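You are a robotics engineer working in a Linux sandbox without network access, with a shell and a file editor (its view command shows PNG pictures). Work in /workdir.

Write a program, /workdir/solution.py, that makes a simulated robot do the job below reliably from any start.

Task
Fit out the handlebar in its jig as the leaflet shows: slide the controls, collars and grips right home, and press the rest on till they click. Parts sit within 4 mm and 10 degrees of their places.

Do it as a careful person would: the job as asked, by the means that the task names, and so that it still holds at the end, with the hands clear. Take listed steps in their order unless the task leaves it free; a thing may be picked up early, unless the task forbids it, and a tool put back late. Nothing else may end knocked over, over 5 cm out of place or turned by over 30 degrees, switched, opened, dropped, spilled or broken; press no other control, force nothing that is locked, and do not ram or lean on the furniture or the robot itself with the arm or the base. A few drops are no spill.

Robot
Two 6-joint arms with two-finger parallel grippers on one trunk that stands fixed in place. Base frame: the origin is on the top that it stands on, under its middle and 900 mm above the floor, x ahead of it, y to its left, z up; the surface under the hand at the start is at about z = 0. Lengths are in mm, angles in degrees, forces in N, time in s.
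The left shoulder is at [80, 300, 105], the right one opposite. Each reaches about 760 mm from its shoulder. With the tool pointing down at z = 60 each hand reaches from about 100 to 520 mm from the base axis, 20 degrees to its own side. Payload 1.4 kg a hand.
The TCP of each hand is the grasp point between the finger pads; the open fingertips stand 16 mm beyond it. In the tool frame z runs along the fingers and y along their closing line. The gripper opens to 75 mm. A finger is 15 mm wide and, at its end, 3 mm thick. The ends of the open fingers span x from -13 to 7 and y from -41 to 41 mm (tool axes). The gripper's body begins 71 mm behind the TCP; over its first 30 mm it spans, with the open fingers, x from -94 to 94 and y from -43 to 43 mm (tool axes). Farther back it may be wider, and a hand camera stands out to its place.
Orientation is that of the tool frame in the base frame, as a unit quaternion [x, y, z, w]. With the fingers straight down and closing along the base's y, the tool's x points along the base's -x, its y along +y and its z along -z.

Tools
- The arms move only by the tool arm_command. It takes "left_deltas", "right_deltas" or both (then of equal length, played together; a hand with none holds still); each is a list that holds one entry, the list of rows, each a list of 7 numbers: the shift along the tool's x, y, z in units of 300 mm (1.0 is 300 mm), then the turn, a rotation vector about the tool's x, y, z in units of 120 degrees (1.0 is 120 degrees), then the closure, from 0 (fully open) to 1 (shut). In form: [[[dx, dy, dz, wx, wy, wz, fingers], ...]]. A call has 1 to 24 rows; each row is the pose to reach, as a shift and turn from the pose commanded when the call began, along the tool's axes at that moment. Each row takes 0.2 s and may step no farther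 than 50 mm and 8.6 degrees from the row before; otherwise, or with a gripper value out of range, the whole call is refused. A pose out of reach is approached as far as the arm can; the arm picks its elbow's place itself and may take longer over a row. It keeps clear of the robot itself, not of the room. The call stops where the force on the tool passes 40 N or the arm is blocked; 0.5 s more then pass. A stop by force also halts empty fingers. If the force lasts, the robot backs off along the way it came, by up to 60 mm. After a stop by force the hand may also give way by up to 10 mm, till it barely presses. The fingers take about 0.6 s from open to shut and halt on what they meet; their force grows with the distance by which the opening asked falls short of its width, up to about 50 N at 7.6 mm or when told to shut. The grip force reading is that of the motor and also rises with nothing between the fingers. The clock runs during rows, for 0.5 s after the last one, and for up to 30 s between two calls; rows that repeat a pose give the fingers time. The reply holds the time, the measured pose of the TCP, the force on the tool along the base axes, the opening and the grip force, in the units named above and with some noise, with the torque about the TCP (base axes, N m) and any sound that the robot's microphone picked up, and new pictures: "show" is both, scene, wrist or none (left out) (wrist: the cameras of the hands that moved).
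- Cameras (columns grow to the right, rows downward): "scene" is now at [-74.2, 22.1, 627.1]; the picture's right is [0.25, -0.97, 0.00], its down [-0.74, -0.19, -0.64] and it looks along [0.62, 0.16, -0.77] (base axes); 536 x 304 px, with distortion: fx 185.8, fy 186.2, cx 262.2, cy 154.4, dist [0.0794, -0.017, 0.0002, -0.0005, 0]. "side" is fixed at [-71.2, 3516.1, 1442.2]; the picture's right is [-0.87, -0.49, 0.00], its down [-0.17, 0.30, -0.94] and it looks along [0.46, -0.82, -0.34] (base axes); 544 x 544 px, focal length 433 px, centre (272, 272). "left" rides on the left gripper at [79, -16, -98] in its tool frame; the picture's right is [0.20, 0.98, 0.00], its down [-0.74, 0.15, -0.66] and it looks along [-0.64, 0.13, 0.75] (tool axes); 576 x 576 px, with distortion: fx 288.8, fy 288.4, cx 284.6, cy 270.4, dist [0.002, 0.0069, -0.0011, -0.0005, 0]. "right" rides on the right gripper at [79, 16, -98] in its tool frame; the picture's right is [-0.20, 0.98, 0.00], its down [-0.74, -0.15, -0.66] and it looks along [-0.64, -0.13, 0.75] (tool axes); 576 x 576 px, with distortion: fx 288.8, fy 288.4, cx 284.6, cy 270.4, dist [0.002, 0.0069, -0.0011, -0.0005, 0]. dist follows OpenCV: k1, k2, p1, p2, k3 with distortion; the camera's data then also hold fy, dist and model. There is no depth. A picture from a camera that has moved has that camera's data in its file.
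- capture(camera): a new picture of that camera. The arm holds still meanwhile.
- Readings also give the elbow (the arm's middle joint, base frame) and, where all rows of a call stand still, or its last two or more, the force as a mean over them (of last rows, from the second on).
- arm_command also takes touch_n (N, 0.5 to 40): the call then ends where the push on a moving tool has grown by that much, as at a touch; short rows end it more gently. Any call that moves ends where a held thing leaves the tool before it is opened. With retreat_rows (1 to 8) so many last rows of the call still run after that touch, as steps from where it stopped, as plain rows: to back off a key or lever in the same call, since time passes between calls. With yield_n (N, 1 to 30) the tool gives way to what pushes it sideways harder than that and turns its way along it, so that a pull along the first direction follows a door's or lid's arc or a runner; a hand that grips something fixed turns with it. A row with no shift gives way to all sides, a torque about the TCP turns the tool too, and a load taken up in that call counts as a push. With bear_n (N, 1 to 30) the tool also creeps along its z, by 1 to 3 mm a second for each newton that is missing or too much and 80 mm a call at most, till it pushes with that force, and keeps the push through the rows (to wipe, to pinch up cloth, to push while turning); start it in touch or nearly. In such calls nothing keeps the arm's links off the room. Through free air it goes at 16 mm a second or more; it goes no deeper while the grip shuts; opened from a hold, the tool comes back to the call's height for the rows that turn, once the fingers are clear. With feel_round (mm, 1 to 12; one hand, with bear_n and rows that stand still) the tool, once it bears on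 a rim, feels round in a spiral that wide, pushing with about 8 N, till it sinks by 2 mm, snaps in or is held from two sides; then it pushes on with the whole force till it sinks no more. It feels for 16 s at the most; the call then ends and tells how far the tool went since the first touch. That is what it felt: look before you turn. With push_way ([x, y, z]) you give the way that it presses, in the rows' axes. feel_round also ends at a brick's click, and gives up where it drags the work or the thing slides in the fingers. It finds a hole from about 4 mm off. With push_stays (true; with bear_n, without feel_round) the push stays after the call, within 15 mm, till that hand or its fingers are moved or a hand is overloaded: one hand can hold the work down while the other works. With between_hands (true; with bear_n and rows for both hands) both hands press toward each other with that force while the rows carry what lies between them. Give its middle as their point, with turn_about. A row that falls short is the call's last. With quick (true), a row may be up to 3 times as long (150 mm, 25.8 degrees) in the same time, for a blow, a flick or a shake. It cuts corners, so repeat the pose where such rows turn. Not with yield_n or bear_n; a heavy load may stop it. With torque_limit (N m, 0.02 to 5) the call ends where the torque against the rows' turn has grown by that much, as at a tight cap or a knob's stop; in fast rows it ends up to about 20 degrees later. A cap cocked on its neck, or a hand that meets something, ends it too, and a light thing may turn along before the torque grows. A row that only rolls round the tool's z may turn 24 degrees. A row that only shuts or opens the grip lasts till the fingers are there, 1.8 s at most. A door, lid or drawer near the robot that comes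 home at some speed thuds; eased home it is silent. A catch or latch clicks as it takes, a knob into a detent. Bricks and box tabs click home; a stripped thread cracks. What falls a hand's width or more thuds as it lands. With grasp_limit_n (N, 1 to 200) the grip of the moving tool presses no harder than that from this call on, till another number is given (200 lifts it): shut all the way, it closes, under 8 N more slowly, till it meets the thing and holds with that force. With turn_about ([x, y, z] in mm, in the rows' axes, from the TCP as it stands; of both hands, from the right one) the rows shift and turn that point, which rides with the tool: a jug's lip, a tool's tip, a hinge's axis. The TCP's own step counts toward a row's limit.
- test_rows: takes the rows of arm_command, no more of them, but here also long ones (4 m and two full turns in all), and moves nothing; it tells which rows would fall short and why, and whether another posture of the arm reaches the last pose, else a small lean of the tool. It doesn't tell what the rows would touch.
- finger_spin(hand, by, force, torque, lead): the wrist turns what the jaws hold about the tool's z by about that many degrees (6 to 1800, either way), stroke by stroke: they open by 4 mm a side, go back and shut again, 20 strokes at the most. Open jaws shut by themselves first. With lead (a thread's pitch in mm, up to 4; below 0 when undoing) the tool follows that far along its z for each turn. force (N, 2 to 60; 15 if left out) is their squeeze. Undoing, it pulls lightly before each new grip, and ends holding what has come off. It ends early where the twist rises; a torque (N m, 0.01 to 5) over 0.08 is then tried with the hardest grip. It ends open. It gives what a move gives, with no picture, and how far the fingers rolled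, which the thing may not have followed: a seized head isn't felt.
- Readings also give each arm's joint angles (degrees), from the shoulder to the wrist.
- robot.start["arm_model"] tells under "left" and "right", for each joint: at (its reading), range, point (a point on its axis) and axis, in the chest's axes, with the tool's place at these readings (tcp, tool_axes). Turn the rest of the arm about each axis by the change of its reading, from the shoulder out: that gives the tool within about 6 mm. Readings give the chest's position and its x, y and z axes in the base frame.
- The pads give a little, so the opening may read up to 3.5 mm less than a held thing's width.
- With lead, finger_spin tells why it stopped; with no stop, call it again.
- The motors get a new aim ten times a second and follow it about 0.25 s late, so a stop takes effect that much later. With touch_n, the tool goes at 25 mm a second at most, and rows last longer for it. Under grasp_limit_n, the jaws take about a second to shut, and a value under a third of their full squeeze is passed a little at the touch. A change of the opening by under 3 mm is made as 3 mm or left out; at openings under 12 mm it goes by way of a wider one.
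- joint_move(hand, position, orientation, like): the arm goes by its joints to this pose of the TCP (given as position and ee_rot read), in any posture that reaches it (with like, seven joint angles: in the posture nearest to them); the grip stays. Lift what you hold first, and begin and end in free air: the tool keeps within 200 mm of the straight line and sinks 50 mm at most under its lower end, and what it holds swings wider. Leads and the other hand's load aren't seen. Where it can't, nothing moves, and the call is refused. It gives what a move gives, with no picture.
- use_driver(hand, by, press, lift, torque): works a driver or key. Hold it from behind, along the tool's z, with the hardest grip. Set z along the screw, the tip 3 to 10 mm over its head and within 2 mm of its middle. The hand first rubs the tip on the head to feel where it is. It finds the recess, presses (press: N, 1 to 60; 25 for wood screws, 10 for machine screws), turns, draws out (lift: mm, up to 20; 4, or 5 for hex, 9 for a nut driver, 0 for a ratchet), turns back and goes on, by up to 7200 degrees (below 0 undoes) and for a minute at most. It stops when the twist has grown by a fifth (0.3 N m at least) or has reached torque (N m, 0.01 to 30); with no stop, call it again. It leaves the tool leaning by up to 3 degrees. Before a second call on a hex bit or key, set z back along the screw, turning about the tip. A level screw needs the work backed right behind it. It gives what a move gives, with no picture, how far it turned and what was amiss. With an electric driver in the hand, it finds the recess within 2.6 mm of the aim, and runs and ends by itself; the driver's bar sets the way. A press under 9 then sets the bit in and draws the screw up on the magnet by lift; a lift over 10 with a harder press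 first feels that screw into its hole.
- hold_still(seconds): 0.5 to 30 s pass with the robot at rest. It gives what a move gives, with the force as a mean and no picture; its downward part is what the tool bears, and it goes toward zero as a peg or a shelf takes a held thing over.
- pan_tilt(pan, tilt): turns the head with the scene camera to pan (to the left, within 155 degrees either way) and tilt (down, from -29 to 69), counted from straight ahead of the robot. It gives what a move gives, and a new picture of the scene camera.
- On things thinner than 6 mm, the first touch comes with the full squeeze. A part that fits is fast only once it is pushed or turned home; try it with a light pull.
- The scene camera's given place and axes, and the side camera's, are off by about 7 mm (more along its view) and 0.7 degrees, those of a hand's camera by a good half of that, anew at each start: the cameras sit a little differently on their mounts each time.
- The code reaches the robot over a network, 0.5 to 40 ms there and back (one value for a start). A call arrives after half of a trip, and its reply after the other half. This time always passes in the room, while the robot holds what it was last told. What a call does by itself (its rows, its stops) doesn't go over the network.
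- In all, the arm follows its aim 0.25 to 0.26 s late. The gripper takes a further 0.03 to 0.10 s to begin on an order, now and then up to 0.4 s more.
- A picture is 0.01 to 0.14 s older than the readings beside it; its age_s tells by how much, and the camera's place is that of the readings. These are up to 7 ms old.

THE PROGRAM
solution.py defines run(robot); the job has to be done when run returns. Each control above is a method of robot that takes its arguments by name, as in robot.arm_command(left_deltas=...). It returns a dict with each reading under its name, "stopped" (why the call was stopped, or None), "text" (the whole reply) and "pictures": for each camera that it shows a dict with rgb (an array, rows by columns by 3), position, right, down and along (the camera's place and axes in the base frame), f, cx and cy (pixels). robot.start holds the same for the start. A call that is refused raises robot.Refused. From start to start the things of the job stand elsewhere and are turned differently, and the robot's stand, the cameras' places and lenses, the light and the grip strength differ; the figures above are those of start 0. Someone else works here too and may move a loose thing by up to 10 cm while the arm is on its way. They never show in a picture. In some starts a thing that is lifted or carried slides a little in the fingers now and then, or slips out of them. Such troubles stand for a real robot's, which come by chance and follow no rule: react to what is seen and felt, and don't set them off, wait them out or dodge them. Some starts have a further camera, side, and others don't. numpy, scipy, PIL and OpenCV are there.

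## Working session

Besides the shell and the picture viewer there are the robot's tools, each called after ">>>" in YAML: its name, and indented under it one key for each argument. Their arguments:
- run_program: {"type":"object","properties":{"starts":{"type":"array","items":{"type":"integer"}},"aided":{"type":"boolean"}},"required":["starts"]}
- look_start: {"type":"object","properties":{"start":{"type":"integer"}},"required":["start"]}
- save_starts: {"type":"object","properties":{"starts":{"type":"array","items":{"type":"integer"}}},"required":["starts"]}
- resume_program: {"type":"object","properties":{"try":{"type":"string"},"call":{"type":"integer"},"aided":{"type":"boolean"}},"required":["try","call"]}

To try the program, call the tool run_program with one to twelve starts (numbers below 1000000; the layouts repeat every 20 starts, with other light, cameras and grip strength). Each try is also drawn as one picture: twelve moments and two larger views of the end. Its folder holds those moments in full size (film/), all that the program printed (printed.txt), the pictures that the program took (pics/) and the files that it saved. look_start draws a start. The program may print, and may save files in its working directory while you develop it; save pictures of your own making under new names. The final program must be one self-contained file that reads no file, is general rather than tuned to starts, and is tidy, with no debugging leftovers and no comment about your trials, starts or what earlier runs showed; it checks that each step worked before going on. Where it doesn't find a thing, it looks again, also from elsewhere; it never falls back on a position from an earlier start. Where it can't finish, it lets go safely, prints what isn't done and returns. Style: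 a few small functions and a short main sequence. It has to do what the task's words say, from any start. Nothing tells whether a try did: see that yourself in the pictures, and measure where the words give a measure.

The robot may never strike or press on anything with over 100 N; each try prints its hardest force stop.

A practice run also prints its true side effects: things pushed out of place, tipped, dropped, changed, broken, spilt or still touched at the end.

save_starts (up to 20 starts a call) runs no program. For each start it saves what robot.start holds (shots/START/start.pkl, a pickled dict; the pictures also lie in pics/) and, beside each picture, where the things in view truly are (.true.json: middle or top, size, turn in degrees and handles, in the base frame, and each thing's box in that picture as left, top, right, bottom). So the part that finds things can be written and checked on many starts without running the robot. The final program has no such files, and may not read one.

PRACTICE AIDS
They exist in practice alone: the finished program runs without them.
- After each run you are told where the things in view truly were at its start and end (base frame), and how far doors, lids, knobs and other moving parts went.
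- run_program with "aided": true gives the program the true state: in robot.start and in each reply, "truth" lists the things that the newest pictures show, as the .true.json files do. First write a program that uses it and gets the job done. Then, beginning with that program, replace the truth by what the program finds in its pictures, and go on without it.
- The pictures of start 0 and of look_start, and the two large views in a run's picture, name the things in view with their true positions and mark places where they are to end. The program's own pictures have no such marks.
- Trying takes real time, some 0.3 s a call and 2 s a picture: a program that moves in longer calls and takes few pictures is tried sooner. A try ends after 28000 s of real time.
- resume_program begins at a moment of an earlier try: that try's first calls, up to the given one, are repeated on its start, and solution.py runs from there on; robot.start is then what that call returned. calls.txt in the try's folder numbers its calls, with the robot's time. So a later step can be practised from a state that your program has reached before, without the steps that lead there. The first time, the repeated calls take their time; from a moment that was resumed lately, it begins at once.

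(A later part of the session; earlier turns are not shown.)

>>> run_program:
  starts: [20,21,22,23,24,25,26,27,28,29,30,31]
  aided: true

```text
start 20: the program ran to its end; ended at 655 s after 266 calls; force stops 0; side effects: none; picture: runs/012_start20/film.png
truly, at the start (base frame, mm): brass bell middle [374.0, 212.0, 42.0], turned -90.0 degrees; hand brake lever middle [309.0, 340.0, 33.0], turned -90.0 degrees; light switch middle [381.0, 102.0, 35.0], turned -90.0 degrees; thumb throttle middle [310.0, -200.0, 33.0], turned -90.0 degrees; grip collar middle [240.0, 308.0, 28.0], turned 162.0 degrees; ribbed grip middle [382.0, 358.0, 28.0], turned 180.0 degrees; grip collar middle [240.0, -204.0, 28.0], turned -5.0 degrees; ribbed grip middle [382.0, -254.0, 28.0], turned -180.0 degrees; bar end cap middle [240.0, 356.0, 28.0], turned 174.0 degrees; bar end cap middle [240.0, -252.0, 28.0], turned 174.0 degrees; speed display middle [378.0, 158.0, 19.0], turned -90.0 degrees; display cover middle [308.0, -276.0, 21.0], turned -90.0 degrees; power key middle [360.0, -174.0, 20.0], turned -90.0 degrees; front lamp middle [379.0, 267.0, 32.0], turned -90.0 degrees; turn signal middle [336.0, -142.0, 24.0], turned -90.0 degrees; turn signal middle [388.0, -142.0, 24.0], turned -90.0 degrees
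truly, at the end (base frame, mm): brass bell middle [374.0, 212.0, 42.0], turned -90.0 degrees; hand brake lever middle [310.0, 339.0, 35.0], turned -89.0 degrees; light switch middle [382.0, 102.0, 35.0], turned -90.0 degrees; thumb throttle middle [310.0, -200.0, 33.0], turned -90.0 degrees; grip collar middle [240.0, 308.0, 28.0], turned 180.0 degrees; ribbed grip middle [382.0, 358.0, 29.0], turned 180.0 degrees; grip collar middle [240.0, -204.0, 28.0], turned 0.0 degrees; ribbed grip middle [382.0, -253.0, 29.0], turned 0.0 degrees; bar end cap middle [240.0, 356.0, 28.0], turned 180.0 degrees; bar end cap middle [240.0, -251.0, 28.0], turned 0.0 degrees; speed display middle [378.0, 158.0, 19.0], turned -90.0 degrees; display cover middle [256.0, 70.0, 115.0], turned -90.0 degrees; power key middle [211.0, 72.0, 115.0], turned -67.0 degrees; front lamp middle [318.0, 71.0, 110.0], turned -89.0 degrees; turn signal middle [313.0, 24.0, 107.0], turned -94.0 degrees; turn signal middle [218.0, 246.0, 22.0], turned 85.0 degrees
display the display is not where it was
key the hand was stopped
right signal the hand was stopped
left signal the hand met something on its way

start 21: the program ran to its end; ended at 434 s after 165 calls; force stops 0; side effects: none; picture: runs/012_start21/film.png
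truly, at the start (base frame, mm): brass bell middle [374.0, 212.0, 42.0], turned -90.0 degrees; hand brake lever middle [309.0, 340.0, 33.0], turned -90.0 degrees; light switch middle [381.0, 102.0, 35.0], turned -90.0 degrees; thumb throttle middle [310.0, -200.0, 33.0], turned -90.0 degrees; grip collar middle [240.0, 308.0, 28.0], turned 162.0 degrees; ribbed grip middle [382.0, 358.0, 28.0], turned 180.0 degrees; ribbed grip middle [382.0, -254.0, 28.0], turned -180.0 degrees; bar end cap middle [240.0, 356.0, 28.0], turned 174.0 degrees; speed display middle [378.0, 158.0, 19.0], turned -90.0 degrees; display cover middle [308.0, -276.0, 21.0], turned -90.0 degrees; power key middle [360.0, -174.0, 20.0], turned -90.0 degrees; front lamp middle [379.0, 267.0, 32.0], turned -90.0 degrees; turn signal middle [336.0, -142.0, 24.0], turned -90.0 degrees; turn signal middle [388.0, -142.0, 24.0], turned -90.0 degrees; crimp press sliding table middle [540.0, -360.0, 38.0], slid to 120.0 (shut 0.0, open 120.0); wheel hub bearing middle [320.0, -470.0, 41.0], slid to 0.0 (shut 0.0, open 7.0)
truly, at the end (base frame, mm): brass bell middle [375.0, 212.0, 42.0], turned -90.0 degrees; hand brake lever middle [310.0, 339.0, 35.0], turned -89.0 degrees; light switch middle [382.0, 102.0, 35.0], turned -90.0 degrees; thumb throttle middle [311.0, -200.0, 33.0], turned -90.0 degrees; ribbed grip middle [383.0, 358.0, 28.0], turned 180.0 degrees; grip collar middle [241.0, -204.0, 28.0], turned -7.0 degrees; ribbed grip middle [383.0, -254.0, 28.0], turned -180.0 degrees; bar end cap middle [241.0, -252.0, 28.0], turned 174.0 degrees; speed display middle [379.0, 158.0, 19.0], turned -90.0 degrees; display cover middle [257.0, 70.0, 115.0], turned -90.0 degrees; power key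 middle [210.0, 70.0, 115.0], turned -147.0 degrees; front lamp middle [379.0, 267.0, 32.0], turned -90.0 degrees; turn signal middle [337.0, -142.0, 24.0], turned -90.0 degrees; turn signal middle [389.0, -142.0, 24.0], turned -90.0 degrees; wheel hub bearing middle [320.0, -470.0, 41.0], slid to 0.0 (shut 0.0, open 7.0); wheel hub middle [320.0, -470.0, 19.0], turned 0.0 degrees
truly, parts that move: crimp press sliding table slides from 0 (shut) to 120 (open) mm: 120 at the start, 120 to 120 on the way, 120 at the end; wheel hub bearing slides from 0 (shut) to 7 (open) mm: 0 at the start, 0 to 0 on the way, 0 at the end; service bench left top drawer slides from 0 (shut) to 368 (open) mm: 0 at the start, 0 to 0 on the way, 0 at the end
display the display is not where it was
cover the hand was stopped
key the hand was stopped
 other is not arm and not other.held: park(other, parts)
                                            ~~~~^^^^^^^^^^^^^^
  File "solution.py", line 992, in g
    try: out = f(*a, **k)
               ~^^^^^^^^^
  File "solution.py", line 789, in park
    travel(arm, goal, parts)
    ~~~~~~^^^^^^^^^^^^^^^^^^
  File "solution.py", line 783, in travel
    arm.follow(path, np.where(gaps < 17, 12, 30))
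    ~~~~~~~~~~^^^^^^^^^^^^^^^^^^^^^^^^^^^^^^^^^^^
  File "solution.py", line 565, in follow
    raise Setback("the hand met something on its way")
<run_path>.Setback: the hand met something on its way

start 22: the program ran to its end; ended at 407 s after 175 calls; force stops 0; side effects: handlebar base is still touched; picture: runs/012_start22/film.png
truly, at the start (base frame, mm): brass bell middle [374.0, 212.0, 42.0], turned -90.0 degrees; hand brake lever middle [309.0, 340.0, 33.0], turned -90.0 degrees; light switch middle [381.0, 102.0, 35.0], turned -90.0 degrees; thumb throttle middle [310.0, -200.0, 33.0], turned -90.0 degrees; grip collar middle [240.0, 308.0, 28.0], turned 162.0 degrees; ribbed grip middle [382.0, 358.0, 28.0], turned 180.0 degrees; grip collar middle [240.0, -204.0, 28.0], turned -5.0 degrees; ribbed grip middle [382.0, -254.0, 28.0], turned -180.0 degrees; bar end cap middle [240.0, 356.0, 28.0], turned 174.0 degrees; bar end cap middle [240.0, -252.0, 28.0], turned 174.0 degrees; speed display middle [378.0, 158.0, 19.0], turned -90.0 degrees; display cover middle [308.0, -276.0, 21.0], turned -90.0 degrees; power key middle [360.0, -174.0, 20.0], turned -90.0 degrees; front lamp middle [379.0, 267.0, 32.0], turned -90.0 degrees; turn signal middle [336.0, -142.0, 24.0], turned -90.0 degrees; turn signal middle [388.0, -142.0, 24.0], turned -90.0 degrees
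truly, at the end (base frame, mm): brass bell middle [374.0, 212.0, 42.0], turned -90.0 degrees; hand brake lever middle [309.0, 339.0, 35.0], turned -89.0 degrees; light switch middle [381.0, 102.0, 35.0], turned -90.0 degrees; thumb throttle middle [310.0, -200.0, 33.0], turned -90.0 degrees; grip collar middle [240.0, 308.0, 28.0], turned 180.0 degrees; ribbed grip middle [382.0, 358.0, 29.0], turned 180.0 degrees; ribbed grip middle [382.0, -254.0, 29.0], turned -180.0 degrees; bar end cap middle [240.0, 356.0, 28.0], turned 177.0 degrees; speed display middle [378.0, 158.0, 19.0], turned -90.0 degrees; display cover middle [256.0, 70.0, 115.0], turned -90.0 degrees; power key middle [210.0, 70.0, 114.0], turned -88.0 degrees; front lamp middle [317.0, 70.0, 110.0], turned -90.0 degrees; turn signal middle [336.0, -142.0, 24.0], turned -90.0 degrees; turn signal middle [317.0, 112.0, 102.0], turned -91.0 degrees; bare handlebar middle [265.0, 70.0, 68.0], turned -90.0 degrees; handlebar kit board middle [304.0, 52.0, 31.0], turned -90.0 degrees
display the display is not where it was
right signal the right signal is not where it was
left signal the hand met something on its way

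start 23: the program ran to its end; ended at 545 s after 226 calls; force stops 0; side effects: none; picture: runs/012_start23/film.png
truly, at the start (base frame, mm): brass bell middle [374.0, 212.0, 42.0], turned -90.0 degrees; hand brake lever middle [309.0, 340.0, 33.0], turned -90.0 degrees; light switch middle [381.0, 102.0, 35.0], turned -90.0 degrees; thumb throttle middle [310.0, -200.0, 33.0], turned -90.0 degrees; grip collar middle [240.0, 308.0, 28.0], turned 162.0 degrees; ribbed grip middle [382.0, 358.0, 28.0], turned 180.0 degrees; grip collar middle [240.0, -204.0, 28.0], turned -5.0 degrees; ribbed grip middle [382.0, -254.0, 28.0], turned -180.0 degrees; bar end cap middle [240.0, 356.0, 28.0], turned 174.0 degrees; bar end cap middle [240.0, -252.0, 28.0], turned 174.0 degrees; speed display middle [378.0, 158.0, 19.0], turned -90.0 degrees; display cover middle [308.0, -276.0, 21.0], turned -90.0 degrees; power key middle [360.0, -174.0, 20.0], turned -90.0 degrees; front lamp middle [379.0, 267.0, 32.0], turned -90.0 degrees; turn signal middle [336.0, -142.0, 24.0], turned -90.0 degrees; turn signal middle [388.0, -142.0, 24.0], turned -90.0 degrees
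truly, at the end (base frame, mm): brass bell middle [374.0, 212.0, 42.0], turned -90.0 degrees; hand brake lever middle [309.0, 339.0, 35.0], turned -89.0 degrees; light switch middle [381.0, 102.0, 35.0], turned -90.0 degrees; thumb throttle middle [310.0, -200.0, 33.0], turned -90.0 degrees; grip collar middle [240.0, 308.0, 28.0], turned 180.0 degrees; ribbed grip middle [382.0, 358.0, 29.0], turned 180.0 degrees; grip collar middle [240.0, -204.0, 28.0], turned 0.0 degrees; ribbed grip middle [382.0, -254.0, 29.0], turned -180.0 degrees; bar end cap middle [240.0, 356.0, 28.0], turned 180.0 degrees; bar end cap middle [240.0, -252.0, 28.0], turned 0.0 degrees; speed display middle [256.0, 70.0, 113.0], turned -90.0 degrees; display cover middle [256.0, 70.0, 116.0], turned -91.0 degrees; power key middle [360.0, -174.0, 20.0], turned -90.0 degrees; front lamp middle [317.0, 69.0, 110.0], turned -91.0 degrees; turn signal middle [317.0, 111.0, 102.0], turned -90.0 degrees; turn signal middle [388.0, -142.0, 24.0], turned -90.0 degrees
cover the hand was stopped
key the key is not where it was
right signal the right signal is not where it was
ile "solution.py", line 1078, in experiment
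    for arm in arms: park(arm, parts)
                     ~~~~^^^^^^^^^^^^
  File "solution.py", line 992, in g
    try: out = f(*a, **k)
               ~^^^^^^^^^
  File "solution.py", line 789, in park
    travel(arm, goal, parts)
    ~~~~~~^^^^^^^^^^^^^^^^^^
  File "solution.py", line 783, in travel
    arm.follow(path, np.where(gaps < 17, 12, 30))
    ~~~~~~~~~~^^^^^^^^^^^^^^^^^^^^^^^^^^^^^^^^^^^
  File "solution.py", line 565, in follow
    raise Setback("the hand met something on its way")
<run_path>.Setback: the hand met something on its way

start 24: the program ran to its end; ended at 418 s after 164 calls; force stops 0; side effects: none; picture: runs/012_start24/film.png
truly, at the start (base frame, mm): brass bell middle [374.0, 212.0, 42.0], turned -90.0 degrees; hand brake lever middle [309.0, 340.0, 33.0], turned -90.0 degrees; light switch middle [381.0, 102.0, 35.0], turned -90.0 degrees; thumb throttle middle [310.0, -200.0, 33.0], turned -90.0 degrees; grip collar middle [240.0, 308.0, 28.0], turned 162.0 degrees; ribbed grip middle [382.0, 358.0, 28.0], turned 180.0 degrees; grip collar middle [240.0, -204.0, 28.0], turned -5.0 degrees; ribbed grip middle [382.0, -254.0, 28.0], turned -180.0 degrees; bar end cap middle [240.0, 356.0, 28.0], turned 174.0 degrees; bar end cap middle [240.0, -252.0, 28.0], turned 174.0 degrees; speed display middle [378.0, 158.0, 19.0], turned -90.0 degrees; display cover middle [308.0, -276.0, 21.0], turned -90.0 degrees; power key middle [360.0, -174.0, 20.0], turned -90.0 degrees; front lamp middle [379.0, 267.0, 32.0], turned -90.0 degrees; turn signal middle [336.0, -142.0, 24.0], turned -90.0 degrees; turn signal middle [388.0, -142.0, 24.0], turned -90.0 degrees
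truly, at the end (base frame, mm): brass bell middle [374.0, 212.0, 42.0], turned -89.0 degrees; hand brake lever middle [309.0, 339.0, 35.0], turned -89.0 degrees; light switch middle [381.0, 102.0, 35.0], turned -90.0 degrees; thumb throttle middle [310.0, -200.0, 33.0], turned -90.0 degrees; grip collar middle [240.0, 308.0, 28.0], turned 167.0 degrees; ribbed grip middle [382.0, 358.0, 28.0], turned 180.0 degrees; grip collar middle [240.0, -204.0, 28.0], turned -7.0 degrees; ribbed grip middle [382.0, -254.0, 28.0], turned -180.0 degrees; bar end cap middle [240.0, 356.0, 28.0], turned 174.0 degrees; bar end cap middle [240.0, -252.0, 28.0], turned 174.0 degrees; speed display middle [378.0, 158.0, 19.0], turned -90.0 degrees; display cover middle [256.0, 70.0, 116.0], turned -90.0 degrees; power key middle [210.0, 70.0, 114.0], turned -89.0 degrees; front lamp middle [378.0, 267.0, 32.0], turned -90.0 degrees; turn signal middle [336.0, -142.0, 24.0], turned -90.0 degrees; turn signal middle [388.0, -142.0, 24.0], turned -90.0 degrees
display the fingers missed the display
cover the hand was stopped
 other is not arm and not other.held: park(other, parts)
                                            ~~~~^^^^^^^^^^^^^^
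  File "solution.py", line 992, in g
    try: out = f(*a, **k)
               ~^^^^^^^^^
  File "solution.py", line 789, in park
    travel(arm, goal, parts)
    ~~~~~~^^^^^^^^^^^^^^^^^^
  File "solution.py", line 783, in travel
    arm.follow(path, np.where(gaps < 17, 12, 30))
    ~~~~~~~~~~^^^^^^^^^^^^^^^^^^^^^^^^^^^^^^^^^^^
  File "solution.py", line 565, in follow
    raise Setback("the hand met something on its way")
<run_path>.Setback: the hand met something on its way

start 25: the program ran to its end; ended at 570 s after 240 calls; force stops 0; side effects: none; picture: runs/012_start25/film.png
truly, at the start (base frame, mm): brass bell middle [374.0, 212.0, 42.0], turned -90.0 degrees; hand brake lever middle [309.0, 340.0, 33.0], turned -90.0 degrees; light switch middle [381.0, 102.0, 35.0], turned -90.0 degrees; thumb throttle middle [310.0, -200.0, 33.0], turned -90.0 degrees; grip collar middle [240.0, 308.0, 28.0], turned 162.0 degrees; ribbed grip middle [382.0, 358.0, 28.0], turned 180.0 degrees; grip collar middle [240.0, -204.0, 28.0], turned -5.0 degrees; ribbed grip middle [382.0, -254.0, 28.0], turned -180.0 degrees; bar end cap middle [240.0, 356.0, 28.0], turned 174.0 degrees; bar end cap middle [240.0, -252.0, 28.0], turned 174.0 degrees; speed display middle [378.0, 158.0, 19.0], turned -90.0 degrees; display cover middle [308.0, -276.0, 21.0], turned -90.0 degrees; power key middle [360.0, -174.0, 20.0], turned -90.0 degrees; front lamp middle [379.0, 267.0, 32.0], turned -90.0 degrees; turn signal middle [336.0, -142.0, 24.0], turned -90.0 degrees; turn signal middle [388.0, -142.0, 24.0], turned -90.0 degrees
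truly, at the end (base frame, mm): brass bell middle [374.0, 212.0, 42.0], turned -90.0 degrees; hand brake lever middle [309.0, 339.0, 35.0], turned -89.0 degrees; light switch middle [382.0, 102.0, 35.0], turned -90.0 degrees; thumb throttle middle [310.0, -200.0, 33.0], turned -90.0 degrees; grip collar middle [240.0, 308.0, 28.0], turned 170.0 degrees; ribbed grip middle [382.0, 358.0, 28.0], turned 180.0 degrees; grip collar middle [240.0, -204.0, 28.0], turned 0.0 degrees; ribbed grip middle [382.0, -254.0, 28.0], turned -180.0 degrees; bar end cap middle [240.0, 356.0, 28.0], turned 174.0 degrees; bar end cap middle [240.0, -252.0, 28.0], turned 22.0 degrees; speed display middle [256.0, 70.0, 113.0], turned -90.0 degrees; display cover middle [256.0, 70.0, 115.0], turned -90.0 degrees; power key middle [210.0, 70.0, 114.0], turned -89.0 degrees; front lamp middle [387.0, 266.0, 32.0], turned -92.0 degrees; turn signal middle [317.0, 28.0, 103.0], turned -96.0 degrees; turn signal middle [421.0, 166.0, 19.0], turned -179.0 degrees
lamp the lamp is not where it was
right signal the hand was stopped
left signal the hand met something on its way

start 26: the program ran to its end; ended at 237 s after 93 calls; force stops 1, the hardest at 42 N; side effects: handlebar base is still touched; handlebar bezel is still touched; picture: runs/012_start26/film.png
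truly, at the start (base frame, mm): brass bell middle [374.0, 212.0, 42.0], turned -90.0 degrees; hand brake lever middle [309.0, 340.0, 33.0], turned -90.0 degrees; light switch middle [381.0, 102.0, 35.0], turned -90.0 degrees; thumb throttle middle [310.0, -200.0, 33.0], turned -90.0 degrees; grip collar middle [240.0, 308.0, 28.0], turned 162.0 degrees; ribbed grip middle [382.0, 358.0, 28.0], turned 180.0 degrees; grip collar middle [240.0, -204.0, 28.0], turned -5.0 degrees; ribbed grip middle [382.0, -254.0, 28.0], turned -180.0 degrees; bar end cap middle [240.0, 356.0, 28.0], turned 174.0 degrees; bar end cap middle [240.0, -252.0, 28.0], turned 174.0 degrees; speed display middle [378.0, 158.0, 19.0], turned -90.0 degrees; display cover middle [308.0, -276.0, 21.0], turned -90.0 degrees; power key middle [360.0, -174.0, 20.0], turned -90.0 degrees; front lamp middle [379.0, 267.0, 32.0], turned -90.0 degrees; turn signal middle [336.0, -142.0, 24.0], turned -90.0 degrees; turn signal middle [388.0, -142.0, 24.0], turned -90.0 degrees
truly, at the end (base frame, mm): brass bell middle [374.0, 212.0, 42.0], turned -90.0 degrees; hand brake lever middle [309.0, 339.0, 34.0], turned -89.0 degrees; light switch middle [382.0, 102.0, 35.0], turned -90.0 degrees; thumb throttle middle [310.0, -200.0, 33.0], turned -90.0 degrees; grip collar middle [240.0, 308.0, 28.0], turned 171.0 degrees; ribbed grip middle [382.0, 358.0, 28.0], turned 180.0 degrees; grip collar middle [240.0, -204.0, 28.0], turned -7.0 degrees; ribbed grip middle [382.0, -254.0, 28.0], turned -180.0 degrees; bar end cap middle [240.0, 356.0, 28.0], turned 174.0 degrees; bar end cap middle [240.0, -252.0, 28.0], turned 174.0 degrees; speed display middle [256.0, 71.0, 113.0], turned -90.0 degrees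; display cover middle [256.0, 71.0, 115.0], turned -89.0 degrees; power key middle [360.0, -174.0, 20.0], turned -90.0 degrees; front lamp middle [379.0, 267.0, 32.0], turned -90.0 degrees; turn signal middle [336.0, -142.0, 24.0], turned -90.0 degrees; turn signal middle [388.0, -142.0, 24.0], turned -90.0 degrees
display the hand was stopped
cover the hand met something on its way

start 27: the program ran to its end; ended at 409 s after 172 calls; force stops 0; side effects: none; picture: runs/012_start27/film.png
truly, at the start (base frame, mm): brass bell middle [374.0, 212.0, 42.0], turned -90.0 degrees; hand brake lever middle [309.0, 340.0, 33.0], turned -90.0 degrees; light switch middle [381.0, 102.0, 35.0], turned -90.0 degrees; thumb throttle middle [310.0, -200.0, 33.0], turned -90.0 degrees; grip collar middle [240.0, 308.0, 28.0], turned 162.0 degrees; ribbed grip middle [382.0, 358.0, 28.0], turned 180.0 degrees; grip collar middle [240.0, -204.0, 28.0], turned -5.0 degrees; ribbed grip middle [382.0, -254.0, 28.0], turned -180.0 degrees; bar end cap middle [240.0, 356.0, 28.0], turned 174.0 degrees; bar end cap middle [240.0, -252.0, 28.0], turned 174.0 degrees; speed display middle [378.0, 158.0, 19.0], turned -90.0 degrees; display cover middle [308.0, -276.0, 21.0], turned -90.0 degrees; power key middle [360.0, -174.0, 20.0], turned -90.0 degrees; front lamp middle [379.0, 267.0, 32.0], turned -90.0 degrees; turn signal middle [336.0, -142.0, 24.0], turned -90.0 degrees; turn signal middle [388.0, -142.0, 24.0], turned -90.0 degrees
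truly, at the end (base frame, mm): brass bell middle [374.0, 212.0, 42.0], turned -90.0 degrees; hand brake lever middle [309.0, 339.0, 35.0], turned -89.0 degrees; light switch middle [382.0, 102.0, 35.0], turned -90.0 degrees; thumb throttle middle [310.0, -200.0, 33.0], turned -90.0 degrees; grip collar middle [240.0, 308.0, 28.0], turned 178.0 degrees; ribbed grip middle [382.0, 358.0, 29.0], turned 180.0 degrees; grip collar middle [240.0, -204.0, 28.0], turned -180.0 degrees; ribbed grip middle [382.0, -254.0, 29.0], turned -180.0 degrees; bar end cap middle [240.0, 356.0, 28.0], turned 175.0 degrees; bar end cap middle [240.0, -252.0, 28.0], turned 160.0 degrees; speed display middle [376.0, 158.0, 19.0], turned -91.0 degrees; display cover middle [256.0, 70.0, 115.0], turned -90.0 degrees; power key middle [360.0, -174.0, 20.0], turned -90.0 degrees; front lamp middle [317.0, 70.0, 110.0], turned -89.0 degrees; turn signal middle [336.0, -142.0, 24.0], turned -90.0 degrees; turn signal middle [316.0, 112.0, 103.0], turned -85.0 degrees
display the display is not where it was
key the key is not where it was
right signal the right signal is not where it was
left signal the hand was stopped

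start 28: the program ran to its end; ended at 589 s after 235 calls; force stops 0; side effects: none; picture: runs/012_start28/film.png
truly, at the start (base frame, mm): brass bell middle [374.0, 212.0, 42.0], turned -90.0 degrees; hand brake lever middle [309.0, 340.0, 33.0], turned -90.0 degrees; light switch middle [381.0, 102.0, 35.0], turned -90.0 degrees; thumb throttle middle [310.0, -200.0, 33.0], turned -90.0 degrees; grip collar middle [240.0, 308.0, 28.0], turned 162.0 degrees; ribbed grip middle [382.0, 358.0, 28.0], turned 180.0 degrees; grip collar middle [240.0, -204.0, 28.0], turned -5.0 degrees; ribbed grip middle [382.0, -254.0, 28.0], turned -180.0 degrees; bar end cap middle [240.0, 356.0, 28.0], turned 174.0 degrees; bar end cap middle [240.0, -252.0, 28.0], turned 174.0 degrees; speed display middle [378.0, 158.0, 19.0], turned -90.0 degrees; display cover middle [308.0, -276.0, 21.0], turned -90.0 degrees; power key middle [360.0, -174.0, 20.0], turned -90.0 degrees; front lamp middle [379.0, 267.0, 32.0], turned -90.0 degrees; turn signal middle [336.0, -142.0, 24.0], turned -90.0 degrees; turn signal middle [388.0, -142.0, 24.0], turned -90.0 degrees
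truly, at the end (base frame, mm): brass bell middle [374.0, 212.0, 42.0], turned -90.0 degrees; hand brake lever middle [309.0, 339.0, 35.0], turned -89.0 degrees; light switch middle [382.0, 102.0, 35.0], turned -90.0 degrees; thumb throttle middle [310.0, -200.0, 33.0], turned -88.0 degrees; grip collar middle [240.0, 308.0, 28.0], turned 173.0 degrees; ribbed grip middle [382.0, 358.0, 28.0], turned 180.0 degrees; grip collar middle [240.0, -204.0, 28.0], turned -5.0 degrees; ribbed grip middle [382.0, -254.0, 28.0], turned -180.0 degrees; bar end cap middle [240.0, 356.0, 28.0], turned 174.0 degrees; bar end cap middle [240.0, -252.0, 28.0], turned 174.0 degrees; speed display middle [256.0, 70.0, 113.0], turned -90.0 degrees; display cover middle [256.0, 70.0, 115.0], turned -91.0 degrees; power key middle [210.0, 70.0, 114.0], turned -89.0 degrees; front lamp middle [318.0, 70.0, 110.0], turned -90.0 degrees; turn signal middle [295.0, -10.0, 24.0], turned 56.0 degrees; turn signal middle [389.0, -142.0, 24.0], turned -90.0 degrees
right signal the hand met something on its way
left signal the left signal is not where it was

start 29: the program ran to its end; ended at 523 s after 225 calls; force stops 0; side effects: none; picture: runs/012_start29/film.png
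truly, at the start (base frame, mm): brass bell middle [374.0, 212.0, 42.0], turned -90.0 degrees; hand brake lever middle [309.0, 340.0, 33.0], turned -90.0 degrees; light switch middle [381.0, 102.0, 35.0], turned -90.0 degrees; thumb throttle middle [310.0, -200.0, 33.0], turned -90.0 degrees; grip collar middle [240.0, 308.0, 28.0], turned 162.0 degrees; ribbed grip middle [382.0, 358.0, 28.0], turned 180.0 degrees; grip collar middle [240.0, -204.0, 28.0], turned -5.0 degrees; ribbed grip middle [382.0, -254.0, 28.0], turned -180.0 degrees; bar end cap middle [240.0, 356.0, 28.0], turned 174.0 degrees; bar end cap middle [240.0, -252.0, 28.0], turned 174.0 degrees; speed display middle [378.0, 158.0, 19.0], turned -90.0 degrees; display cover middle [308.0, -276.0, 21.0], turned -90.0 degrees; power key middle [360.0, -174.0, 20.0], turned -90.0 degrees; front lamp middle [379.0, 267.0, 32.0], turned -90.0 degrees; turn signal middle [336.0, -142.0, 24.0], turned -90.0 degrees; turn signal middle [388.0, -142.0, 24.0], turned -90.0 degrees
truly, at the end (base frame, mm): brass bell middle [374.0, 212.0, 42.0], turned -90.0 degrees; hand brake lever middle [309.0, 339.0, 35.0], turned -89.0 degrees; light switch middle [381.0, 102.0, 35.0], turned -90.0 degrees; thumb throttle middle [310.0, -200.0, 33.0], turned -90.0 degrees; grip collar middle [240.0, 308.0, 28.0], turned 180.0 degrees; ribbed grip middle [382.0, 358.0, 29.0], turned 180.0 degrees; grip collar middle [240.0, -204.0, 28.0], turned 0.0 degrees; ribbed grip middle [382.0, -254.0, 29.0], turned -180.0 degrees; bar end cap middle [240.0, 356.0, 28.0], turned 179.0 degrees; bar end cap middle [240.0, -252.0, 28.0], turned 2.0 degrees; speed display middle [256.0, 70.0, 113.0], turned -90.0 degrees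; display cover middle [256.0, 70.0, 115.0], turned -90.0 degrees; power key middle [210.0, 70.0, 114.0], turned -90.0 degrees; front lamp middle [317.0, 70.0, 110.0], turned -90.0 degrees; turn signal middle [316.0, 28.0, 103.0], turned -63.0 degrees; turn signal middle [338.0, 152.0, 24.0], turned 55.0 degrees
right signal the hand was stopped
left signal the hand met something on its way

start 30: the program ran to its end; ended at 447 s after 187 calls; force stops 0; side effects: none; picture: runs/012_start30/film.png
truly, at the start (base frame, mm): brass bell middle [374.0, 212.0, 42.0], turned -90.0 degrees; hand brake lever middle [309.0, 340.0, 33.0], turned -90.0 degrees; light switch middle [381.0, 102.0, 35.0], turned -90.0 degrees; thumb throttle middle [310.0, -200.0, 33.0], turned -90.0 degrees; grip collar middle [240.0, 308.0, 28.0], turned 162.0 degrees; ribbed grip middle [382.0, 358.0, 28.0], turned 180.0 degrees; ribbed grip middle [382.0, -254.0, 28.0], turned -180.0 degrees; bar end cap middle [240.0, 356.0, 28.0], turned 174.0 degrees; speed display middle [378.0, 158.0, 19.0], turned -90.0 degrees; display cover middle [308.0, -276.0, 21.0], turned -90.0 degrees; power key middle [360.0, -174.0, 20.0], turned -90.0 degrees; front lamp middle [379.0, 267.0, 32.0], turned -90.0 degrees; turn signal middle [336.0, -142.0, 24.0], turned -90.0 degrees; turn signal middle [388.0, -142.0, 24.0], turned -90.0 degrees; crimp press sliding table middle [540.0, -360.0, 38.0], slid to 120.0 (shut 0.0, open 120.0); wheel hub middle [320.0, -470.0, 19.0], turned 0.0 degrees
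truly, at the end (base frame, mm): brass bell middle [374.0, 212.0, 42.0], turned -90.0 degrees; hand brake lever middle [309.0, 339.0, 35.0], turned -89.0 degrees; light switch middle [381.0, 102.0, 35.0], turned -90.0 degrees; thumb throttle middle [310.0, -200.0, 33.0], turned -90.0 degrees; ribbed grip middle [382.0, 358.0, 28.0], turned 180.0 degrees; grip collar middle [240.0, -204.0, 28.0], turned 0.0 degrees; ribbed grip middle [382.0, -254.0, 28.0], turned -180.0 degrees; bar end cap middle [240.0, -252.0, 28.0], turned 175.0 degrees; speed display middle [256.0, 70.0, 113.0], turned -90.0 degrees; display cover middle [256.0, 70.0, 115.0], turned -90.0 degrees; front lamp middle [391.0, 263.0, 32.0], turned -92.0 degrees; wheel hub bearing middle [320.0, -470.0, 41.0], slid to 0.0 (shut 0.0, open 7.0); wheel hub middle [320.0, -470.0, 19.0], turned 0.0 degrees; wheel hub bearing middle [260.0, -560.0, 41.0], slid to 0.0 (shut 0.0, open 7.0); wheel hub middle [260.0, -560.0, 19.0], turned 0.0 degrees; bare handlebar middle [265.0, 70.0, 68.0], turned -90.0 degrees
truly, parts that move: crimp press sliding table slides from 0 (shut) to 120 (open) mm: 120 at the start, 120 to 120 on the way, 120 at the end; pack charger mode dial turns from 0 (shut) to 120 (open) degrees: 0 at the start, 0 to 0 on the way, 0 at the end; load tester load button slides from 0 (shut) to 3 (open) mm: -0 at the start, -0 to -0 on the way, -0 at the end; wheel hub bearing slides from 0 (shut) to 7 (open) mm: 0 at the start, 0 to 0 on the way, 0 at the end; pack charger start button slides from 0 (shut) to 3 (open) mm: -0 at the start, -0 to -0 on the way, -0 at the end
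lamp the lamp is not where it was
left signal the hand met something on its way

start 31: the program ran to its end; ended at 210 s after 85 calls; force stops 0; side effects: handlebar base is still touched; handlebar bezel is still touched; picture: runs/012_start31/film.png
truly, at the start (base frame, mm): brass bell middle [374.0, 212.0, 42.0], turned -90.0 degrees; hand brake lever middle [309.0, 340.0, 33.0], turned -90.0 degrees; light switch middle [381.0, 102.0, 35.0], turned -90.0 degrees; thumb throttle middle [310.0, -200.0, 33.0], turned -90.0 degrees; grip collar middle [240.0, 308.0, 28.0], turned 162.0 degrees; ribbed grip middle [382.0, 358.0, 28.0], turned 180.0 degrees; grip collar middle [240.0, -204.0, 28.0], turned -5.0 degrees; ribbed grip middle [382.0, -254.0, 28.0], turned -180.0 degrees; bar end cap middle [240.0, 356.0, 28.0], turned 174.0 degrees; bar end cap middle [240.0, -252.0, 28.0], turned 174.0 degrees; speed display middle [378.0, 158.0, 19.0], turned -90.0 degrees; display cover middle [308.0, -276.0, 21.0], turned -90.0 degrees; power key middle [360.0, -174.0, 20.0], turned -90.0 degrees; front lamp middle [379.0, 267.0, 32.0], turned -90.0 degrees; turn signal middle [336.0, -142.0, 24.0], turned -90.0 degrees; turn signal middle [388.0, -142.0, 24.0], turned -90.0 degrees
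truly, at the end (base frame, mm): brass bell middle [374.0, 212.0, 42.0], turned -90.0 degrees; hand brake lever middle [309.0, 339.0, 34.0], turned -89.0 degrees; light switch middle [382.0, 102.0, 35.0], turned -90.0 degrees; thumb throttle middle [310.0, -200.0, 33.0], turned -90.0 degrees; grip collar middle [240.0, 308.0, 28.0], turned 167.0 degrees; ribbed grip middle [382.0, 358.0, 28.0], turned 180.0 degrees; grip collar middle [240.0, -204.0, 28.0], turned -10.0 degrees; ribbed grip middle [382.0, -254.0, 28.0], turned -180.0 degrees; bar end cap middle [240.0, 356.0, 28.0], turned 174.0 degrees; bar end cap middle [240.0, -252.0, 28.0], turned 174.0 degrees; speed display middle [256.0, 71.0, 113.0], turned -89.0 degrees; display cover middle [256.0, 71.0, 115.0], turned -90.0 degrees; power key middle [360.0, -174.0, 20.0], turned -90.0 degrees; front lamp middle [379.0, 267.0, 32.0], turned -90.0 degrees; turn signal middle [336.0, -142.0, 24.0], turned -90.0 degrees; bare handlebar middle [265.0, 71.0, 68.0], turned -90.0 degrees
cover the hand met something on its way
```

```bash
cd /workdir; for n in 20 21 22 23 24 25 26 27 28 29 30 31; do echo "== $n"; grep -E "WAY|SETBACK [a-hj-z]|MISSING|snap" runs/012_start$n/log.txt | sed 's/SETBACK //; s/WAY //; s/TEXT.*snap.* F /SNAP /; s/right /R/; s/left /L/; s/ on its way//; s/is not where it was/lost/' | cut -c1-70 | tr '\n' ';'; echo; done
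```

```text
== 20
[22] the display lost;[50] cover by_eye 0 False 5.4;[61] cover by_eye 1 False 5.5;[68] cover by_feel 2 False 2.8;[73] cover by_feel 3 True 1.9;[77] SNAP [0.4, -0.3, 0.2] [3.0, -1.5, 26.8];[108] key by_feel 0 False 3.7;[119] key by_feel 1 False 3.3;[132] key by_tilt 2 False 2.6;[145] key by_tilt 3 False 2.9;[156] key by_eye 4 False 3.6;[167] key by_eye 5 False 3.2;[173] the hand was stopped;[199] lamp by_tilt 0 True 1.7;[203] SNAP [2.5, -1.3, 21.9] [0.1, 0.9, -0.1];[234] Rsignal by_eye 0 True 2.3;[241] the hand was stopped;[260] the hand met something;
== 21
[26] the display lost;[50] cover by_feel 0 False 4.6;[55] cover by_feel 1 False 5.4;[56] SNAP [0.0, 0.0, -0.4] [1.7, 5.5, 8.7];[69] cover by_tilt 2 True -0.1;[75] the hand was stopped;[102] key by_tilt 0 False 4.0;[116] key by_tilt 1 False 4.4;[125] key by_eye 2 False 4.3;[134] key by_eye 3 False 4.1;[141] key by_feel 4 False 3.6;[152] key by_feel 5 False 1.1;[158] the hand was stopped;
== 22
[26] the display lost;[52] cover by_eye 0 True 2.0;[55] SNAP [0.9, 0.2, -0.2] [-1.3, -2.0, 15.8];[85] SNAP [0.1, 0.0, 0.4] [0.4, 0.4, 1.0];[86] key by_feel 0 True -0.2;[119] lamp by_tilt 0 True 1.9;[122] SNAP [4.2, -0.2, 15.7] [0.0, -0.7, 0.5];[135] the Rsignal lost;[162] Lsignal by_feel 0 True -0.8;[164] SNAP [-0.3, -0.7, -0.3] [-0.5, -4.1, 13.9];[170] the hand met something;[175] again the hand met something;
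== 23
[41] display by_eye 0 True 2.4;[45] SNAP [-1.1, 1.3, 19.9] [-0.4, 0.8, 0.3];[74] cover by_feel 0 False 6.9;[85] cover by_feel 1 False 6.3;[100] cover by_tilt 2 False 5.9;[113] cover by_tilt 3 False 6.0;[120] cover by_eye 4 False 5.9;[125] cover by_eye 5 False 6.0;[131] the hand was stopped;[140] the key lost;[166] lamp by_eye 0 True 2.1;[170] SNAP [-2.4, 3.0, 21.5] [0.4, 0.9, -0.2];[183] the Rsignal lost;[213] Lsignal by_tilt 0 True 0.6;[218] SNAP [0.3, -0.1, 0.3] [0.4, -1.2, 21.5];
== 24
[30] the fingers missed the display;[56] cover by_feel 0 False 7.0;[67] cover by_feel 1 False 6.5;[82] cover by_tilt 2 False 5.7;[97] cover by_tilt 3 False 5.4;[108] cover by_eye 4 False 5.8;[119] cover by_eye 5 False 6.0;[125] the hand was stopped;[154] key by_tilt 0 True 1.9;[156] SNAP [0.2, -0.9, -0.3] [0.2, 1.1, 15.0];
== 25
[20] MISSING brake lever;[56] display by_feel 0 False 3.6;[61] display by_feel 1 True 2.5;[64] SNAP [1.9, 2.2, 23.3] [1.7, -0.4, 0.9];[92] cover by_tilt 0 True 1.9;[94] SNAP [-0.6, -0.7, -1.4] [-2.3, -1.2, 11.4];[120] key by_eye 0 True 0.8;[122] SNAP [0.1, -0.1, 0.8] [-1.0, 2.3, 11.2];[133] the lamp lost;[167] Rsignal by_tilt 0 False -2.5;[181] Rsignal by_tilt 1 False 3.8;[192] Rsignal by_eye 2 True 0.7;[200] the hand was stopped;[230] Lsignal by_eye 0 False 3.7;[234] the hand met something;
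== 26
[41] display by_eye 0 True 2.2;[49] the hand was stopped;[52] SNAP [0.7, 0.0, 4.2] [0.1, -0.2, -0.8];[75] cover by_feel 0 False 3.0;[80] cover by_feel 1 True 1.8;[82] SNAP [-0.4, 0.3, -1.1] [-1.4, -3.9, 23.3];[88] the hand met something;[93] again the hand met something;
== 27
[28] the display lost;[57] cover by_tilt 0 True 1.8;[62] SNAP [0.7, 0.4, -0.4] [-0.4, -0.9, 22.9];[74] the key lost;[97] SNAP [0.3, -0.3, 2.9] [0.0, 0.2, 0.6];[98] lamp by_feel 0 True 1.1;[111] the Rsignal lost;[140] Lsignal by_eye 0 False 5.5;[151] Lsignal by_eye 1 False 3.2;[162] Lsignal by_feel 2 True 2.5;[166] the hand was stopped;
== 28
[38] display by_feel 0 False 2.7;[45] display by_feel 1 False 2.7;[59] display by_tilt 2 False 5.8;[72] display by_tilt 3 True 2.2;[77] SNAP [2.4, -1.6, 26.1] [-0.3, 1.4, -0.4];[107] cover by_tilt 0 True 2.3;[110] SNAP [0.7, 0.2, 0.4] [-2.4, -4.6, 15.2];[136] key by_eye 0 True 0.9;[138] SNAP [-1.0, -0.4, -0.4] [-0.4, 0.0, 10.8];[170] lamp by_feel 0 False 5.4;[181] lamp by_feel 1 False 5.3;[194] lamp by_tilt 2 True 1.6;[198] SNAP [3.7, -2.0, 25.2] [0.7, -0.8, 0.8];[218] the hand met something;[229] the Lsignal lost;
== 29
[43] display by_feel 0 True 1.7;[45] SNAP [-0.8, 1.4, 22.8] [1.0, 0.0, 0.8];[77] cover by_tilt 0 True 1.9;[81] SNAP [0.6, 0.0, 0.4] [1.7, -0.3, 21.9];[108] key by_eye 0 True 0.8;[110] SNAP [0.1, 0.3, -0.1] [0.7, 1.9, 11.2];[141] SNAP [-0.9, 1.8, 3.6] [-0.1, 0.5, 0.2];[142] lamp by_feel 0 True 0.9;[176] Rsignal by_tilt 0 False 3.7;[190] Rsignal by_tilt 1 True 0.5;[198] the hand was stopped;[219] the hand met something;
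== 30
[41] display by_feel 0 False 2.6;[48] display by_feel 1 True 2.2;[53] SNAP [0.2, 2.2, 25.5] [-0.6, -0.5, -0.5];[87] cover by_tilt 0 True 2.2;[90] SNAP [0.0, -1.5, -0.7] [-1.5, -3.9, 15.7];[114] key by_eye 0 True 1.7;[116] SNAP [0.4, -0.2, -0.5] [-1.1, -4.3, 9.5];[127] the lamp lost;[157] Rsignal by_tilt 0 True 0.2;[162] SNAP [0.0, 0.0, 0.0] [-2.7, -3.3, 24.9];[181] the hand met something;
== 31
[43] display by_eye 0 True 1.7;[48] SNAP [1.2, -1.4, 27.3] [0.1, 0.6, -0.4];[73] cover by_feel 0 True 2.4;[74] SNAP [-0.6, -1.1, -0.7] [-3.1, -7.4, 16.4];[80] the hand met something;[85] again the hand met something;
```

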